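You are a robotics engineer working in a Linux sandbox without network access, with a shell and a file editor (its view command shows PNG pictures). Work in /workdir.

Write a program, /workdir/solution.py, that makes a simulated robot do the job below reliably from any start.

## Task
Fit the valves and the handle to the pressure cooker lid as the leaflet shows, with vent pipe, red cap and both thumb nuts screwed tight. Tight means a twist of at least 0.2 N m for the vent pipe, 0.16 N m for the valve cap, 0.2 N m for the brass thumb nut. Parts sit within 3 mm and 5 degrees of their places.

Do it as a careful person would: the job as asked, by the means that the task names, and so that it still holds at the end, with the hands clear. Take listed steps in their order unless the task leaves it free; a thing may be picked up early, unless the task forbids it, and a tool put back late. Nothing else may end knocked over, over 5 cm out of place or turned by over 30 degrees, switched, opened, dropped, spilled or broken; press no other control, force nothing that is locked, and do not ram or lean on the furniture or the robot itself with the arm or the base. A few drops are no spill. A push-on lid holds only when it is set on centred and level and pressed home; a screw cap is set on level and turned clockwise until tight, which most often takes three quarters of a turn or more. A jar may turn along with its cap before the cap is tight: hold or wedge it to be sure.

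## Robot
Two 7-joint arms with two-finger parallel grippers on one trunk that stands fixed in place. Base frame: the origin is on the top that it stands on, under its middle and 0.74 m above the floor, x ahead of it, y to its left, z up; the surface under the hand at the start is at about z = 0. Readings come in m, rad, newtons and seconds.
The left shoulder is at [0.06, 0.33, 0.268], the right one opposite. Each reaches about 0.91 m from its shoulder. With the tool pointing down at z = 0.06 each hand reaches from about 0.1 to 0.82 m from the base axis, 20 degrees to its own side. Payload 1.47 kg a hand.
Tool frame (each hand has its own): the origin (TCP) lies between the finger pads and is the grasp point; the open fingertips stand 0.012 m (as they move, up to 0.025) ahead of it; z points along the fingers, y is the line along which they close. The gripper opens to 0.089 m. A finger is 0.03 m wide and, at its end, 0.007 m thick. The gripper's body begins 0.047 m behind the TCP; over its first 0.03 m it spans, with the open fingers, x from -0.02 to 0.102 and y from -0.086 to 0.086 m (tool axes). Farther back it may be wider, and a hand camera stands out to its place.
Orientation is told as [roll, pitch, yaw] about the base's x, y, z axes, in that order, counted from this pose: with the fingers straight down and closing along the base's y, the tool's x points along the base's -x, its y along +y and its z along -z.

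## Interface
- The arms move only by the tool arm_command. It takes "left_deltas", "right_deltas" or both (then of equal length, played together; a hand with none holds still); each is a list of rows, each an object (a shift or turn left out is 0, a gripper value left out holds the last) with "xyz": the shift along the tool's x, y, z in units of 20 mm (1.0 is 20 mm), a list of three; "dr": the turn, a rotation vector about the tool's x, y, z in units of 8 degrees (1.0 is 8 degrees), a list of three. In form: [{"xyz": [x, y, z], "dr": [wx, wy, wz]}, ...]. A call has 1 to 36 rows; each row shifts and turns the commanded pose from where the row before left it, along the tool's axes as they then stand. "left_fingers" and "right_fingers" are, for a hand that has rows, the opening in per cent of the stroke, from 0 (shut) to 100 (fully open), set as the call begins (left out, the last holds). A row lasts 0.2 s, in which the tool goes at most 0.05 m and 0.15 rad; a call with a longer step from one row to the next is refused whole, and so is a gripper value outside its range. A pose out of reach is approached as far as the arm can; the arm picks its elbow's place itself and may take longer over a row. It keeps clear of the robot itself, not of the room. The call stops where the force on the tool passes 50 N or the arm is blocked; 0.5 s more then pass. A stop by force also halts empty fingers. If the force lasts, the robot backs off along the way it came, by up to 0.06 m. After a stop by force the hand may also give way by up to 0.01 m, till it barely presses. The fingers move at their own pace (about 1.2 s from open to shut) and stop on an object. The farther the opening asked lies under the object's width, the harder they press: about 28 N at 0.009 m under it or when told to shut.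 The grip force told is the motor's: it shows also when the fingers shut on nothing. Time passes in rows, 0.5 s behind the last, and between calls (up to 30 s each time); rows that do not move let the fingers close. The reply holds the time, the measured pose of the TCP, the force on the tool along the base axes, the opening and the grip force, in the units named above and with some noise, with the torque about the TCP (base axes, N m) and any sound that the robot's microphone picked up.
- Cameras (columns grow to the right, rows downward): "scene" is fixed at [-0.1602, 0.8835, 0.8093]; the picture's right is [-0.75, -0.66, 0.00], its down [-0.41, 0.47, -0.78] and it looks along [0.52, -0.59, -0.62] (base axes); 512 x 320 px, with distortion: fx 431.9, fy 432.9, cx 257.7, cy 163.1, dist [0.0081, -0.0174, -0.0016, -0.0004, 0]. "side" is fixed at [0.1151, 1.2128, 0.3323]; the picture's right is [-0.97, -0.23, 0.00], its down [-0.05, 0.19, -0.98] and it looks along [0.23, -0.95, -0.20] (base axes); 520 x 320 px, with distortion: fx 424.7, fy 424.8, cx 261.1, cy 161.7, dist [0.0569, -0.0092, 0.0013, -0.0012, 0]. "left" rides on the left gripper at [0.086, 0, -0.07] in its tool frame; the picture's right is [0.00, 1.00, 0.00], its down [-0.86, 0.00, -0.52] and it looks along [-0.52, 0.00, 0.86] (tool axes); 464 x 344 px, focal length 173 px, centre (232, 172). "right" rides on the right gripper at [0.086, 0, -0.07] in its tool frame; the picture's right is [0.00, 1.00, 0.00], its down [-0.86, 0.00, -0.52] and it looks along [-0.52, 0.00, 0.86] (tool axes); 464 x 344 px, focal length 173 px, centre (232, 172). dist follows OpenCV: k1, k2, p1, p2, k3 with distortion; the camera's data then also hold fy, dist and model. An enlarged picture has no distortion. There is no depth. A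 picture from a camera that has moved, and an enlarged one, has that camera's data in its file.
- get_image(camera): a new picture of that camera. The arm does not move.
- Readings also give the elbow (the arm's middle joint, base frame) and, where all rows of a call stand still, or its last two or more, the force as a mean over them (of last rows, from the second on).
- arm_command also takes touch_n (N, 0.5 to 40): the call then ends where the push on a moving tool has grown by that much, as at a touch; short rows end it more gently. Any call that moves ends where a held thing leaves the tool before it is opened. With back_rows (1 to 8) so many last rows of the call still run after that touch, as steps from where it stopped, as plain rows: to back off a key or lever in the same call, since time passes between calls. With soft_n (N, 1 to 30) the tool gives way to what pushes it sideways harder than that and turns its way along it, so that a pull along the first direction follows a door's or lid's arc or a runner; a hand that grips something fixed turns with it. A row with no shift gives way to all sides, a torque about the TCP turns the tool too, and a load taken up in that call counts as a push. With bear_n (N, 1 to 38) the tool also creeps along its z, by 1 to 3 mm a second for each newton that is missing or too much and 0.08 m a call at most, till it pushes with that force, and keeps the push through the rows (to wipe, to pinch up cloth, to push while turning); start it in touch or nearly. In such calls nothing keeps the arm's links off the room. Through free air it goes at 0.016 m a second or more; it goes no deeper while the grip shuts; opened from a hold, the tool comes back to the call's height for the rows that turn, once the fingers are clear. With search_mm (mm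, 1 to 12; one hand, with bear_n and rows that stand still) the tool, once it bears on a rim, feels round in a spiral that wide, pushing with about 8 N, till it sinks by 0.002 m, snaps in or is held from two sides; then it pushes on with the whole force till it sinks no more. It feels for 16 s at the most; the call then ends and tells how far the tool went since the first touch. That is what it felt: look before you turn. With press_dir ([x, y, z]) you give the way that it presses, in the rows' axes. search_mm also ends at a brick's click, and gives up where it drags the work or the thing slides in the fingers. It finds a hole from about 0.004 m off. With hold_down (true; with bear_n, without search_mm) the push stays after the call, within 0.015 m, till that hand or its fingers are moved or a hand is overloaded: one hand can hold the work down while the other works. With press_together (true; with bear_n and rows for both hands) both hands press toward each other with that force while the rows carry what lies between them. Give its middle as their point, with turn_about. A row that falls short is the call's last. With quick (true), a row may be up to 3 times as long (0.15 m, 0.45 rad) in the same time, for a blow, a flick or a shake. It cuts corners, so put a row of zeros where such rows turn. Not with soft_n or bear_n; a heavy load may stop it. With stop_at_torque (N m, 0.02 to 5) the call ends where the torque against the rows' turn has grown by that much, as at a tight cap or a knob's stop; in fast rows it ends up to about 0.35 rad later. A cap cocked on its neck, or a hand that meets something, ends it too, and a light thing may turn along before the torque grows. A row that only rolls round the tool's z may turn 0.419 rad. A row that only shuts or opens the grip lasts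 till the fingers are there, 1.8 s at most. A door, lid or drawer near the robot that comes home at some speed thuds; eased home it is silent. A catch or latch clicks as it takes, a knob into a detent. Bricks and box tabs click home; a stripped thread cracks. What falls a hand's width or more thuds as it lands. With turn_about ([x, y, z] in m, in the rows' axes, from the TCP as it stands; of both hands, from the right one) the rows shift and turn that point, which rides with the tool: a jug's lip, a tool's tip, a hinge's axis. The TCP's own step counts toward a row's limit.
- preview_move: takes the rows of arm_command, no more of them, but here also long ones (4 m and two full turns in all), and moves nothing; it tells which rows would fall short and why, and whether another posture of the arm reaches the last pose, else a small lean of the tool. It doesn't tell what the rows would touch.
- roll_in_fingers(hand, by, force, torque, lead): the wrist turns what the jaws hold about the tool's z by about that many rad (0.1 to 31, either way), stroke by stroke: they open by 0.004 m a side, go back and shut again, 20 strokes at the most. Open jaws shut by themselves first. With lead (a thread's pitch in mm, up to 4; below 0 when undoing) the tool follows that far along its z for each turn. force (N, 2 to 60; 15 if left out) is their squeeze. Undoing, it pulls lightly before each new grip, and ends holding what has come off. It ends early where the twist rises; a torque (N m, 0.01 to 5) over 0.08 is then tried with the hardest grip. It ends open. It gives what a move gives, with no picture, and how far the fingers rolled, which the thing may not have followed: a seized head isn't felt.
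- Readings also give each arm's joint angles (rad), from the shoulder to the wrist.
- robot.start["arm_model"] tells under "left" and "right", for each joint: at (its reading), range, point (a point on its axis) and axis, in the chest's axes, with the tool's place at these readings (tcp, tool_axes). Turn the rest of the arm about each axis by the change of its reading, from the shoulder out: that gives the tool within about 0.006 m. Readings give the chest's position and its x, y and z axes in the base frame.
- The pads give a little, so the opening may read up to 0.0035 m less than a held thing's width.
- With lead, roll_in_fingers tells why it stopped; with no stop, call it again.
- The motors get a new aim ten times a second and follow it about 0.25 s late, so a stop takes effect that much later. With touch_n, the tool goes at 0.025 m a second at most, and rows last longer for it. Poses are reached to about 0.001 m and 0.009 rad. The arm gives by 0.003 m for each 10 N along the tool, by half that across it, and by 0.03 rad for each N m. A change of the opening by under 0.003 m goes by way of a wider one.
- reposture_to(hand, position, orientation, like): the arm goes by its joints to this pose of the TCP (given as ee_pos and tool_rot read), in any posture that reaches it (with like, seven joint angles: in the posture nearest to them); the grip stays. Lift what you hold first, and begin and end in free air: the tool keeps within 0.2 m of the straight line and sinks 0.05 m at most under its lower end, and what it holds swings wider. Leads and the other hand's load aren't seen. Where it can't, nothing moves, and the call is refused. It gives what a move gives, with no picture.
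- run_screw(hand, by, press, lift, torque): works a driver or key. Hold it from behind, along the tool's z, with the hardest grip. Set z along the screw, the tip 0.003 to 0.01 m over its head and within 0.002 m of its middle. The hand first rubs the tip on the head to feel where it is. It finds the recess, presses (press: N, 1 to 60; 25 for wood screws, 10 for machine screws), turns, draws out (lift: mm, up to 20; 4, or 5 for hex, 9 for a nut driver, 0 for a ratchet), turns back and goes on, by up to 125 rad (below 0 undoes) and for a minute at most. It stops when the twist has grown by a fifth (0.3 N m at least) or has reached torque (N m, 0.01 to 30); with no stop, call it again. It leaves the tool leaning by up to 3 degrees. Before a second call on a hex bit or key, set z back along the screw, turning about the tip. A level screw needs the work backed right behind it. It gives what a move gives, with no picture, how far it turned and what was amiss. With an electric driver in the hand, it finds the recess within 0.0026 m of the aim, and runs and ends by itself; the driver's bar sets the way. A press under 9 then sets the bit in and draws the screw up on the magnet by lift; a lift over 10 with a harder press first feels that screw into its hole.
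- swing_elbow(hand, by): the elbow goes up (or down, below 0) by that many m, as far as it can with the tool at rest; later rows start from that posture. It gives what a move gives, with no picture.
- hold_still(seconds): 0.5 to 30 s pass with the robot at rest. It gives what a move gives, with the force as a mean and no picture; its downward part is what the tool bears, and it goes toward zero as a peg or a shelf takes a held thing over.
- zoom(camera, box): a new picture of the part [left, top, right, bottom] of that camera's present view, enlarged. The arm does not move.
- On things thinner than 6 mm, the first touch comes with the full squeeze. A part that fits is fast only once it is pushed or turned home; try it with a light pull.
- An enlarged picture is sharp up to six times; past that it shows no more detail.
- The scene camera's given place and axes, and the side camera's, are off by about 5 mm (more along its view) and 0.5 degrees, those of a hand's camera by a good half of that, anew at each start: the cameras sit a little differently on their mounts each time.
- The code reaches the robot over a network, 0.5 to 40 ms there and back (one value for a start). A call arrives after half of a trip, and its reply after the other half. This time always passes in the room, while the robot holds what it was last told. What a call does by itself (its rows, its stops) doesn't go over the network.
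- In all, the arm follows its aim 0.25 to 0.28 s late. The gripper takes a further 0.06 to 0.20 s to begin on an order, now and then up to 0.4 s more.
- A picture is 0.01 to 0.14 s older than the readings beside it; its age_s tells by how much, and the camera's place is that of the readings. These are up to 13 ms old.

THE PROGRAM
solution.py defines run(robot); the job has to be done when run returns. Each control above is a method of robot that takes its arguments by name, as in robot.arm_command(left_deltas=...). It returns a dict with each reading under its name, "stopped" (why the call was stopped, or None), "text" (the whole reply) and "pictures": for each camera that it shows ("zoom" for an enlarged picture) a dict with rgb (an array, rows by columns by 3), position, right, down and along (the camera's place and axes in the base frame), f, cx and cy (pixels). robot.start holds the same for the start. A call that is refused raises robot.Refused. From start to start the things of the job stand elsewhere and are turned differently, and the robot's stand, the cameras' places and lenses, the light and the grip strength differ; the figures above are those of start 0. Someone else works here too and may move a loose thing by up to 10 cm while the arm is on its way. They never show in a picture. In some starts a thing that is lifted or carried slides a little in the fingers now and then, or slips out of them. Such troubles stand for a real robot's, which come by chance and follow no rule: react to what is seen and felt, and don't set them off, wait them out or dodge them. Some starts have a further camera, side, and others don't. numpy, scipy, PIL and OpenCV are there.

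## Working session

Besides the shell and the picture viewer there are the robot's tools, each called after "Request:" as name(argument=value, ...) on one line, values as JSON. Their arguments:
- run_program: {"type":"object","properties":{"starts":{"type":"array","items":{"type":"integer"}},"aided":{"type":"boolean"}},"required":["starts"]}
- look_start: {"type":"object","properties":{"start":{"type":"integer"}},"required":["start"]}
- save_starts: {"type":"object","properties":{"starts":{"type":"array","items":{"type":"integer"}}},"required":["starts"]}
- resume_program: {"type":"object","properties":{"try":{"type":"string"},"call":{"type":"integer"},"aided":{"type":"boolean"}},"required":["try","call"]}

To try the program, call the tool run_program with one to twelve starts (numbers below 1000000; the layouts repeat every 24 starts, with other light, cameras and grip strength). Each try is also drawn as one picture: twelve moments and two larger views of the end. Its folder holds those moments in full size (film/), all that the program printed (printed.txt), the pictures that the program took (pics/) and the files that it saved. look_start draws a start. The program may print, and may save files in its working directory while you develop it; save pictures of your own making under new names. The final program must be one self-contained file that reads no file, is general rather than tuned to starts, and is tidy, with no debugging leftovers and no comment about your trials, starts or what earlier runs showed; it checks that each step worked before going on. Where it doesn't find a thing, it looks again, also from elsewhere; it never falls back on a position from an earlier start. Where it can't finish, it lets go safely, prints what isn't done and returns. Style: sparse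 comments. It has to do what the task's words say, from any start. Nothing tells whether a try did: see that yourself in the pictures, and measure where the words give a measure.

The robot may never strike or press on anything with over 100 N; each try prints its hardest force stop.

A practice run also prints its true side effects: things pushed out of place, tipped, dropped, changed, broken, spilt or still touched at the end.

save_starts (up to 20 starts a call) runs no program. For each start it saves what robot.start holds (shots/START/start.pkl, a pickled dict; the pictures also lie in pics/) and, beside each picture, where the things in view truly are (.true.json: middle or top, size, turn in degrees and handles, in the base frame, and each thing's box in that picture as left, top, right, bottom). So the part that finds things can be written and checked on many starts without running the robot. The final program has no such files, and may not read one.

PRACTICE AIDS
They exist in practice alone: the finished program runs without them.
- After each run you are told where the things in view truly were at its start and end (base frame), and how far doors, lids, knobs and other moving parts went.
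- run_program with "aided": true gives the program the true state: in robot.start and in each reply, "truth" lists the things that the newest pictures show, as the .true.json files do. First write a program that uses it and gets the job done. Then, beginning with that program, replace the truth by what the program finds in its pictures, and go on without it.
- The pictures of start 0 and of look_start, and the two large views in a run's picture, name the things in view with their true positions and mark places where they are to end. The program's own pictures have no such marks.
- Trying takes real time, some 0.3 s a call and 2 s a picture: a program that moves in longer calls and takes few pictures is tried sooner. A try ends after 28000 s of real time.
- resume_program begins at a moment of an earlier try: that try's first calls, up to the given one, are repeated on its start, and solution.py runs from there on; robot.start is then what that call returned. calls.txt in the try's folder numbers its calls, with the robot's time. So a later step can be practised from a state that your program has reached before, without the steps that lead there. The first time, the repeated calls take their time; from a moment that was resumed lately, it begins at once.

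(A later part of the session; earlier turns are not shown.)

```bash
cd /workdir; ls runs | tail -30; cat build.py lg.sh t.py t2.py; cat dev.py | head -80
```

```text
014_start10
014_start11
014_start2
014_start3
014_start4
014_start5
014_start6
014_start7
014_start8
014_start9
015_start5
016_start5
016_start9
017_start17
017_start22
017_start5
017_start9
018_start10
018_start11
018_start12
018_start17
018_start2
018_start22
018_start4
018_start6
018_start8
018_start9
019_start2
019_start5
019_start9
"""build.py [final] [extra files]: concatenates src/*.py (+ dev hooks unless final) into solution.py"""
import glob,sys,re
final='final' in sys.argv
text=''.join(open(f).read() for f in sorted(glob.glob('/workdir/src/*.py')))
if final:
    text='\n'.join(l for l in text.split('\n') if not re.match(r'\s*(note|trace)\(',l))
else:
    text+=open('/workdir/hooks.py').read()
    for f in sys.argv[1:]: text+=open('/workdir/'+f).read()
compile(text,'solution.py','exec')
open('/workdir/solution.py','w').write(text)
print(len(text.split('\n')),'lines')
#!/bin/bash
# lg.sh RUN START LO HI [extra grep -v pattern]
awk -v lo=$3 -v hi=$4 '{ if (match($0,/\[[0-9]+\]/) && RSTART<6) n=substr($0,RSTART+1,RLENGTH-2)+0; if (n>=lo && n<=hi) print }' runs/$(printf %03d $1)_start$2/log.txt | grep -v -E "reposture.*\]$|cal support|identify|wide side${5:+|$5}" | sed -E 's/arm_comma //; s/ M=\[[^]]*\]//; s/stopped in row ([0-9]+) \([a-z]+ hand\): /STOP\1 /; s/the force on the tool changed by as much as was asked.*/touch/; s/([0-9]\.[0-9])[0-9]{3,}/\1/g; s/ +/ /g' | cut -c1-${W:-170}
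exec(open('/workdir/dev.py').read())
for s in map(int,sys.argv[1:]):
    room,arms=setup(s); job=Job.__new__(Job); job.room,job.arms=room,arms; job.scout=Scout(room,arms)
    for a in arms: a.calibrated=True
    out=[]
    for step in STEPS:
        th=[t for t in room.loose if t.kind==step.kind]
        if not th: continue
        th=th[0]; th.pose=squared(th.kind,th.pose); th.pose.p[2]-=min(0,th.pose.p[2]+th.shape.lowest(th.pose.R)) if th.kind!='washer' else 0
        t0=time.time()
        try:
            c,place=job.plan(th,step)
            o=view_course(c.arm,th.middle,th.shape.reach,yaw_of(c.poses[1]))
            out.append(f"{step.kind[:4]}:{c.arm.side[0]}{c.cost:.1f}"+(f"/o{o.cost:.1f}" if o else '/NOVIEW')+(f" VIA{place[0][:2]} lean{np.degrees(angle_between(c.poses[1].axis,-UP)):.0f}" if place else '')+(f" {time.time()-t0:.0f}s" if time.time()-t0>3 else ''))
            room.loose.remove(th)
        except Failed as e: out.append(f"{step.kind} FAILED {e}")
        room.on_lid[step.name]=(SHAPES[step.kind],Pose([*step.spot,LID.height+step.rise]))
    print(s,' '.join(out),flush=True)
exec(open('/workdir/dev.py').read())
def mk(s):
    room,arms=setup(s); job=Job.__new__(Job); job.room,job.arms=room,arms; job.scout=Scout(room,arms)
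    for a in arms: a.calibrated=True
    for th in room.loose:
        if th.kind in('board','washer'): continue
        th.pose=squared(th.kind,th.pose); th.pose.p[2]-=min(0,th.pose.p[2]+th.shape.lowest(th.pose.R))
    return job,room,arms
if __name__=='__main__':
  for s,k,n in (0,5,0),(3,6,1),(5,1,0),(5,3,0),(16,6,1),(17,2,0),(19,1,0),(19,5,0),(22,3,0),(22,5,0),(23,5,0):
    job,room,arms=mk(s); step=STEPS[k]
    th=[t for t in room.loose if t.kind==step.kind][n]
    for st in STEPS[:k]: room.on_lid[st.name]=(SHAPES[st.kind],Pose([*st.spot,LID.height+st.rise]))
    print(s,step.name,th.middle,'stance',stance(th.pose),'site',job.site(step).p,'spots',len(room.free_spots(th.middle,th.shape.reach,[th])))
    for a in arms:
        for r in (True,False)[not stance(th.pose):]:
            for sl in slants_for(th.pose,r):
                opts=list(holds(th,room.level(th.middle),[sl]))
                hand=[a.room_for_hand(p[1],opening(th.kind),[th]) for c,p in opts]
                c=job.hold_course(a,th,[sl])
                print('   ',a.side,sl,'opts',len(opts),'hand',np.round(max(hand,default=-1)*1000,1),'course',c and round(c.cost,1),end=';')
        d=job.site_course(a,step,Thing(th.kind,Pose([0,0,0.03],TOOL_DOWN)))
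        print(' site',d and round(d.cost,1))
import glob,pickle,json,time,sys,os
for f in sorted(glob.glob('/workdir/src/*.py')): exec(compile(open(f).read(),f,'exec'))
def note(*a,**k): pass
def trace(*a,**k): pass
np.set_printoptions(suppress=True, precision=3, linewidth=170)
def truth(s): return json.load(open(f'/workdir/shots/{s}/pics/000_scene.true.json'))['things']
def start(s): return pickle.load(open(f'/workdir/shots/{s}/start.pkl','rb'))
def dots(im,uv,c=(0,255,255),k=1,r=12):
    for u in uv:
        if np.abs(u).max()<3000: cv2.circle(im,tuple((((u+0.5)*k-0.5)*16).round().astype(int)),r,c,-1,cv2.LINE_AA,4)
def sheet(tiles,cols,name='m.png',scale=1):
    h=max(t.shape[0] for t in tiles); w=max(t.shape[1] for t in tiles); M=np.zeros((h*((len(tiles)+cols-1)//cols),w*cols,3),np.uint8)
    for k,t in enumerate(tiles):
        if t.ndim==2: t=np.dstack([t]*3)
        M[k//cols*h:k//cols*h+t.shape[0],k%cols*w:k%cols*w+t.shape[1]]=t
    if scale!=1: M=cv2.resize(M,None,fx=scale,fy=scale,interpolation=cv2.INTER_AREA)
    cv2.imwrite('/workdir/'+name,M[...,::-1])
KINDS={'fibre washer':'washer','pressure weight':'weight','valve plunger':'plunger','lid handle':'handle','vent pipe':'vent pipe','valve cap':'cap','brass thumb nut':'nut','valve parts board':'board'}
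def true_things(tr):
    out=[]
    for t in tr:
        if t['name'] in KINDS:
            k=KINDS[t['name']]; R=about_z(np.radians(t['yaw']))@about_y(np.radians(t['tilt']))
            th=Thing(k,Pose([0,0,0],R)); th.pose=Pose(np.array(t['centre'])-R@th.shape.middle,R)
            th.pose.p[2]=t['foot_top_z'][0]-th.shape.lowest(R)
            out.append(th)
    return out
def setup(s):
    st=start(s); room=Room(); rd=dict(st)
    arms=[Arm(None,h,room,rd) for h in ('left','right')]; arms[0].other,arms[1].other=arms[1],arms[0]
    for cam in ('scene','left','right'): room.map.add(View(st['pictures'][cam]))
    room.views=[a.view_of(st['pictures'][a.side]) for a in arms]
    room.read_map()
    T={t['name']:t for t in truth(s)}
    room.lid=Pose([*T['cooker lid']['centre'][:2],0],about_z(np.radians(T['cooker lid']['yaw'])))
    room.loose=true_things(truth(s))
    return room,arms
def pic(run,n):
    d=glob.glob(f'/workdir/runs/{run:03d}_*')[0]; calls=[int(l.split()[0]) for l in open(d+'/calls.txt') if l.split()[-1] in('zoom','get_image')]
    f=sorted([x for x in glob.glob(f'{d}/pics/*.png') if '/000_' not in x],key=lambda x:int(os.path.basename(x).split('_')[0]))[calls.index(n)]
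    p=json.load(open(f[:-4]+'.json')); p={k:(np.array(v) if isinstance(v,list) else v) for k,v in p.items()}
    p['rgb']=cv2.imread(f)[...,::-1].copy(); return p
def views(run,s):
    d=pickle.load(open(f'/workdir/runs/{run:03d}_start{s}/data.pkl','rb')); out=[]
    for e in d['views']:
        R=e['pose'][1]
        v=View(dict(rgb=e['rgb'],f=e['f'][0],cx=e['centre'][0]+.5,cy=e['centre'][1]+.5,right=R[:,0],down=R[:,1],along=R[:,2],position=e['pose'][0]))
        v.blind,v.wood,v.grey,v.tag,v.spot=e['blind'],e['wood'],e['grey'],e['tag'],e.get('spot'); out.append(v)
    return out,Pose(*d['lid'])

class Fake:
    class Refused(Exception): pass
    def __init__(s,arms): s.arms={a.side:a for a in arms}; s.n=0; s.len=0
    def reposture_to(s,hand,position,orientation,like):
        s.n+=1; s.len+=np.abs(np.array(like)-s.arms[hand].q).max()
        return {hand+'_joint angles':like,hand+'_ee_pos':np.array(position),hand+'_tool_rot':orientation,'stopped':None}
def fake(s):
    room,arms=setup(s); f=Fake(arms)
    for a in arms: a.robot=f; a.bias=np.zeros(3)
    return room,arms,f
```

```bash
cd /workdir; for d in runs/018_*; do echo $d; grep -v "^      truth" $d/log.txt | grep -E "roll_in|stop_at|q \[|lid" | cut -c1-330 | tail -42; done | head -120
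```

```text
runs/018_start10
 [4] lid rim=0.99 support=0.84 p=[ 380.94 -160.9     0.  ] yaw=132.45
 [112] SETBACK why=the handle has slid in the fingers
 [136] lid rim=0.99 support=0.84 p=[ 379.57 -161.31    0.  ] yaw=131.85
    self.scout.find_lid()
  File "solution.py", line 1508, in find_lid
runs/018_start11
   [150] t=244 l arm_comma {'left_fingers': 23.93258426966292, 'stop_at_torque': 0.12} p=[ 466.32 -202.62   73.54] w=25.8 F=[-1.0, -0.3, 1.8] M=[0.05, 0.06, -0.01]
   q [ 0.62  0.92  0.48  1.21 -0.42  1.1  -2.23] done 26.819 grip 18.3
   [151] t=247 l arm_comma {'left_fingers': 34.044943820224724, 'stop_at_torque': 0.12} p=[ 467.02 -201.12   73.24] w=30.2 F=[-0.2, 0.0, -0.1] M=[-0.01, 0.01, -0.02]
   [152] t=250 l arm_comma {'left_fingers': 23.93258426966292, 'stop_at_torque': 0.12} p=[ 465.72 -202.72   72.64] w=25.6 F=[-1.7, 2.6, 2.5] M=[0.02, 0.03, 0.0]
   q [ 0.62  0.92  0.49  1.21 -0.43  1.1  -2.23] done 31.651 grip 17.0
   [153] t=254 l arm_comma {'left_fingers': 34.044943820224724, 'stop_at_torque': 0.12} p=[ 465.72 -202.82   71.14] w=30.0 F=[-0.1, -0.4, 0.4] M=[0.01, -0.01, 0.01]
   [154] t=258 l arm_comma {'left_fingers': 23.93258426966292, 'stop_at_torque': 0.12} p=[ 466.52 -202.92   70.04] w=25.0 F=[2.8, 2.5, -0.6] M=[0.03, 0.05, 0.04]
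   q [ 0.6   0.94  0.52  1.2  -0.46  1.11 -2.23] done 36.497 grip 15.3
   [155] t=261 l arm_comma {'left_fingers': 34.044943820224724, 'stop_at_torque': 0.12} p=[ 466.72 -202.82   70.74] w=30.1 F=[0.7, -0.3, -0.7] M=[0.01, -0.02, 0.01]
   [156] t=263 l arm_comma {'left_fingers': 23.93258426966292, 'stop_at_torque': 0.12} p=[ 466.72 -202.52   70.04] w=25.4 F=[0.8, -1.6, -0.9] M=[0.0, 0.02, 0.05] stopped in row 6 (left hand): the torque grew by the amount asked; the commanded pose is now the measured one
   q [ 1.    0.87 -0.13  1.23  0.11  1.05  0.96] done 41.324 grip 17.9
   [157] t=278 l roll_in_f {'by': 9.4, 'force': 15, 'torque': 0.3, 'lead': 1.0} p=[ 466.72 -202.32   69.14] w=38.7 F=[0.0, 0.3, 0.6] M=[0.0, -0.02, -0.01] fingers rolled: 0.908 strokes: 2 stopped: the twist at the wrist rose to the torque asked for
   q [ 0.98  0.87 -0.09  1.22  0.08  1.05  0.91]
 [190] lid rim=0.95 support=0.88 p=[ 382.46 -163.15    0.  ] yaw=132.51
   [232] t=391 l arm_comma {'left_fingers': 23.93258426966292, 'stop_at_torque': 0.12} p=[350.07 -75.28  80.63] w=24.7 F=[2.4, -0.5, -0.9] M=[-0.05, -0.04, 0.03]
   q [ 0.56  0.33  0.41  2.11 -0.19  0.74 -2.48] done 2.209 grip 16.6
   [233] t=395 l arm_comma {'left_fingers': 34.044943820224724, 'stop_at_torque': 0.12} p=[349.77 -75.18  81.43] w=30.6 F=[0.2, 0.3, -0.1] M=[0.02, -0.03, -0.03]
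   [234] t=399 l arm_comma {'left_fingers': 23.93258426966292, 'stop_at_torque': 0.12} p=[349.67 -75.28  80.63] w=24.7 F=[-0.5, 1.4, 3.9] M=[0.01, 0.02, 0.01]
   q [ 0.6   0.32  0.37  2.11 -0.17  0.74 -2.37] done 7.17 grip 15.6
   [235] t=402 l arm_comma {'left_fingers': 34.044943820224724, 'stop_at_torque': 0.12} p=[349.47 -74.58  79.43] w=30.7 F=[0.4, 0.1, 0.6] M=[0.0, -0.02, -0.01]
   [236] t=406 l arm_comma {'left_fingers': 23.93258426966292, 'stop_at_torque': 0.12} p=[348.17 -74.58  78.53] w=24.9 F=[-2.2, 0.6, 1.0] M=[-0.01, 0.0, 0.01]
   q [ 0.6   0.32  0.36  2.12 -0.17  0.73 -2.37] done 12.135 grip 15.6
   [237] t=410 l arm_comma {'left_fingers': 34.044943820224724, 'stop_at_torque': 0.12} p=[349.87 -75.38  77.03] w=30.2 F=[-0.4, -0.1, -0.6] M=[-0.04, -0.01, 0.03]
   [238] t=414 l arm_comma {'left_fingers': 23.93258426966292, 'stop_at_torque': 0.12} p=[349.27 -75.08  76.33] w=24.9 F=[-1.7, 2.6, 1.6] M=[-0.07, 0.03, 0.02]
   q [ 0.57  0.34  0.39  2.11 -0.19  0.73 -2.33] done 17.089 grip 15.1
   [239] t=417 l arm_comma {'left_fingers': 34.044943820224724, 'stop_at_torque': 0.12} p=[350.27 -74.08  77.23] w=30.5 F=[0.2, -0.2, -0.5] M=[-0.01, 0.03, 0.02]
   [240] t=421 l arm_comma {'left_fingers': 23.93258426966292, 'stop_at_torque': 0.12} p=[348.67 -74.78  76.23] w=25.3 F=[-0.5, 2.0, 1.9] M=[0.03, 0.0, 0.0]
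   q [ 0.6   0.33  0.37  2.12 -0.18  0.73 -2.35] done 22.032999999999998 grip 17.4
   [241] t=424 l arm_comma {'left_fingers': 34.044943820224724, 'stop_at_torque': 0.12} p=[349.27 -74.88  74.73] w=30.6 F=[-0.1, -0.3, 0.3] M=[0.04, -0.04, -0.01]
   [242] t=428 l arm_comma {'left_fingers': 23.93258426966292, 'stop_at_torque': 0.12} p=[348.27 -74.58  73.83] w=25.5 F=[-3.1, 1.2, -0.2] M=[-0.03, 0.05, 0.01]
   q [ 0.61  0.34  0.35  2.12 -0.17  0.72 -2.36] done 26.973 grip 18.3
   [243] t=432 l arm_comma {'left_fingers': 34.044943820224724, 'stop_at_torque': 0.12} p=[350.17 -75.18  74.83] w=30.3 F=[-0.2, 0.5, -0.2] M=[-0.02, 0.02, -0.01]
   [244] t=436 l arm_comma {'left_fingers': 23.93258426966292, 'stop_at_torque': 0.12} p=[349.97 -75.18  73.43] w=26.1 F=[-0.5, 0.8, 2.8] M=[-0.02, 0.02, 0.02]
   q [ 0.57  0.34  0.39  2.11 -0.2   0.72 -2.34] done 31.948 grip 16.0
   [245] t=440 l arm_comma {'left_fingers': 34.044943820224724, 'stop_at_torque': 0.12} p=[349.77 -75.18  73.03] w=30.2 F=[-0.4, 0.0, 0.1] M=[0.02, 0.0, 0.02]
   [246] t=443 l arm_comma {'left_fingers': 23.93258426966292, 'stop_at_torque': 0.12} p=[349.37 -74.88  72.23] w=26.0 F=[-0.1, 1.8, 3.1] M=[0.04, 0.0, 0.01]
   q [ 0.58  0.34  0.38  2.12 -0.2   0.72 -2.33] done 36.873000000000005 grip 16.6
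   [247] t=447 l arm_comma {'left_fingers': 34.044943820224724, 'stop_at_torque': 0.12} p=[349.57 -74.88  71.23] w=30.0 F=[-0.7, 0.2, -0.2] M=[0.02, 0.0, 0.02]
   [248] t=449 l arm_comma {'left_fingers': 23.93258426966292, 'stop_at_torque': 0.12} p=[349.07 -74.78  71.63] w=24.8 F=[0.4, 0.1, 0.6] M=[-0.05, 0.0, -0.15] stopped in row 5 (left hand): the torque grew by the amount asked; the commanded pose is now the measured one
   q [ 1.13  0.33 -0.18  2.12  0.09  0.71  1.29] done 41.794000000000004 grip 15.7
   [249] t=460 l roll_in_f {'by': 9.4, 'force': 15, 'torque': 0.3, 'lead': 1.0} p=[349.27 -74.68  71.53] w=38.1 F=[-0.7, -1.3, 0.1] M=[0.01, -0.03, 0.0] fingers rolled: 0.017 strokes: 2 stopped: the twist at the wrist rose to the torque asked for
   q [ 1.1   0.32 -0.15  2.12  0.07  0.71  1.14]
runs/018_start12
runs/018_start17
runs/018_start2
 [5] lid rim=1.0 support=0.84 p=[ 390.41 -132.55   -0.  ] yaw=131.11
 [105] lid rim=0.89 support=0.88 p=[ 387.07 -136.25    0.  ] yaw=131.23
   [198] t=331 l roll_in_f {'by': 9.4, 'force': 15, 'torque': 0.3, 'lead': 1.0} p=[ 469.66 -182.12   79.74] w=38.7 F=[0.5, -0.1, -0.1] M=[0.02, -0.01, 0.02] fingers rolled: 9.407 strokes: 4
   q [ 0.47  0.91  0.67  1.3  -0.57  1.12 -2.77]
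   [199] t=370 l roll_in_f {'by': 9.4, 'force': 15, 'torque': 0.3, 'lead': 1.0} p=[ 469.56 -181.82   78.64] w=38.7 F=[-1.1, -0.5, 0.0] M=[0.01, 0.0, -0.01] fingers rolled: 9.407 strokes: 4
   q [ 0.44  0.92  0.7   1.3  -0.6   1.12 -2.75]
   [200] t=409 l roll_in_f {'by': 9.4, 'force': 15, 'torque': 0.3, 'lead': 1.0} p=[ 469.16 -181.32   76.74] w=38.7 F=[-0.2, -0.5, -1.2] M=[0.03, 0.02, 0.01] fingers rolled: 9.407 strokes: 4
   q [ 0.44  0.93  0.71  1.3  -0.61  1.13 -2.72]
   [201] t=448 l roll_in_f {'by': 9.4, 'force': 15, 'torque': 0.3, 'lead': 1.0} p=[ 469.16 -181.42   76.94] w=38.7 F=[0.1, -0.4, -1.2] M=[-0.04, 0.04, 0.01] fingers rolled: 9.407 strokes: 4
   q [ 0.44  0.93  0.71  1.3  -0.61  1.13 -2.7 ]
   [202] t=474 l roll_in_f {'by': 9.4, 'force': 15, 'torque': 0.3, 'lead': 1.0} p=[ 469.46 -181.82   76.64] w=39.0 F=[-1.2, 0.2, 0.8] M=[0.01, 0.0, 0.0] fingers rolled: 1.012 strokes: 2 stopped: the twist at the wrist rose to the torque asked for
   q [ 0.77  0.8   0.19  1.33 -0.16  1.02  0.07]
   [238] t=545 l roll_in_f {'by': 9.4, 'force': 15, 'torque': 0.3, 'lead': 1.0} p=[356.27 -52.95  79.04] w=37.9 F=[0.7, 0.0, 0.6] M=[-0.02, 0.0, -0.02] fingers rolled: 9.407 strokes: 4
   q [ 0.07  0.41  0.87  2.15 -0.46  0.77 -2.72]
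   [239] t=585 l roll_in_f {'by': 9.4, 'force': 15, 'torque': 0.3, 'lead': 1.0} p=[356.67 -52.45  77.54] w=37.9 F=[0.3, -0.2, -0.5] M=[-0.01, -0.02, 0.01] fingers rolled: 9.407 strokes: 4
   q [ 0.05  0.42  0.89  2.16 -0.48  0.76 -2.69]
   [240] t=638 l roll_in_f {'by': 9.4, 'force': 15, 'torque': 0.3, 'lead': 1.0} p=[360.67 -49.75  83.64] w=0.0 F=[0.1, 0.9, 0.2] M=[-0.01, 0.0, 0.03] fingers rolled: 3.491 strokes: 2 stopped: the grip shut on nothing
   q [ 0.47  0.28  0.45  2.17 -0.22  0.72 -0.09]
 [255] lid rim=0.89 support=0.82 p=[ 412.7  -137.53    0.  ] yaw=124.83
runs/018_start22
 [4] lid rim=0.64 support=0.83 p=[287.54 221.39   0.  ] yaw=89.76
runs/018_start4
 [3] lid rim=0.74 support=0.79 p=[ 365.2  -245.43   -0.  ] yaw=137.05
   [189] t=333 r roll_in_f {'by': 9.4, 'force': 15, 'torque': 0.3, 'lead': 1.0} p=[ 450.37 -272.53   78.73] w=38.0 F=[0.4, 0.4, -0.3] M=[0.03, -0.02, 0.02] fingers rolled: 9.407 strokes: 5
   q [0.1  0.02 0.04 2.51 0.   0.62 0.1 ]
   [190] t=373 r roll_in_f {'by': 9.4, 'force': 15, 'torque': 0.3, 'lead': 1.0} p=[ 450.37 -272.43   77.03] w=38.0 F=[-0.2, -1.4, -0.2] M=[0.04, -0.01, 0.01] fingers rolled: 9.407 strokes: 5
   q [ 0.08  0.02  0.07  2.51 -0.01  0.62  0.09]
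   [191] t=412 r roll_in_f {'by': 9.4, 'force': 15, 'torque': 0.3, 'lead': 1.0} p=[ 450.37 -272.03   75.43] w=38.0 F=[0.1, 0.2, 0.8] M=[-0.06, 0.01, -0.01] fingers rolled: 9.407 strokes: 5
   q [ 0.07  0.02  0.07  2.51 -0.01  0.61  0.07]
   [192] t=452 r roll_in_f {'by': 9.4, 'force': 15, 'torque': 0.3, 'lead': 1.0} p=[ 449.47 -271.93   73.53] w=38.0 F=[-0.6, 0.4, 0.6] M=[0.0, -0.01, -0.01] fingers rolled: 9.407 strokes: 5
   q [ 0.07  0.03  0.07  2.51 -0.02  0.61  0.05]
   [193] t=479 r roll_in_f {'by': 9.4, 'force': 15, 'torque': 0.3, 'lead': 1.0} p=[ 450.27 -272.03   72.23] w=38.0 F=[-0.4, -0.4, 0.9] M=[0.0, 0.02, 0.02] fingers rolled: 2.077 strokes: 4 stopped: the twist at the wrist rose to the torque asked for
   q [ 0.12  0.03  0.03  2.51 -0.02  0.6   2.3 ]
   [234] t=558 l roll_in_f {'by': 9.4, 'force': 15, 'torque': 0.3, 'lead': 1.0} p=[ 324.21 -154.17   78.88] w=38.7 F=[-0.2, -0.3, 0.8] M=[0.0, 0.02, 0.01] fingers rolled: 9.407 strokes: 4
   q [ 0.37  0.62  0.8   1.86 -0.57  0.91 -2.69]
   [235] t=597 l roll_in_f {'by': 9.4, 'force': 15, 'torque': 0.3, 'lead': 1.0} p=[ 325.01 -154.17   77.18] w=39.4 F=[0.3, -0.5, 0.0] M=[-0.01, -0.01, -0.02] fingers rolled: 9.407 strokes: 4
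   q [ 0.33  0.65  0.86  1.86 -0.63  0.92 -2.63]
   [236] t=636 l roll_in_f {'by': 9.4, 'force': 15, 'torque': 0.3, 'lead': 1.0} p=[ 325.41 -154.47   76.48] w=39.3 F=[0.0, -0.7, 0.9] M=[0.02, 0.05, -0.01] fingers rolled: 9.407 strokes: 4
   q [ 0.31  0.67  0.88  1.86 -0.65  0.93 -2.6 ]
   [237] t=676 l roll_in_f {'by': 9.4, 'force': 15, 'torque': 0.3, 'lead': 1.0} p=[ 325.31 -153.97   75.38] w=38.2 F=[0.9, -0.3, 0.2] M=[-0.02, 0.01, 0.04] fingers rolled: 9.407 strokes: 4
   q [ 0.3   0.67  0.89  1.87 -0.66  0.92 -2.57]
   [238] t=710 l roll_in_f {'by': 9.4, 'force': 15, 'torque': 0.3, 'lead': 1.0} p=[ 325.41 -154.07   75.48] w=38.2 F=[-0.1, -0.4, -0.5] M=[-0.02, 0.0, 0.0] fingers rolled: 1.85 strokes: 4 stopped: the twist at the wrist rose to the torque asked for
   q [ 0.64  0.51  0.48  1.88 -0.33  0.82 -0.46]
runs/018_start6
 [3] lid rim=0.99 support=0.8 p=[ 325.62 -143.38    0.  ] yaw=135.81
 [103] lid rim=0.87 support=0.81 p=[ 328.26 -140.84    0.  ] yaw=136.38
runs/018_start8
 [6] lid rim=0.79 support=0.81 p=[ 400.9  -124.95   -0.  ] yaw=138.32
 [146] lid rim=0.96 support=0.9 p=[ 400.4  -124.89    0.  ] yaw=136.99
runs/018_start9
 [4] lid rim=0.6 support=0.89 p=[ 418.8  -147.68    0.  ] yaw=130.18
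```

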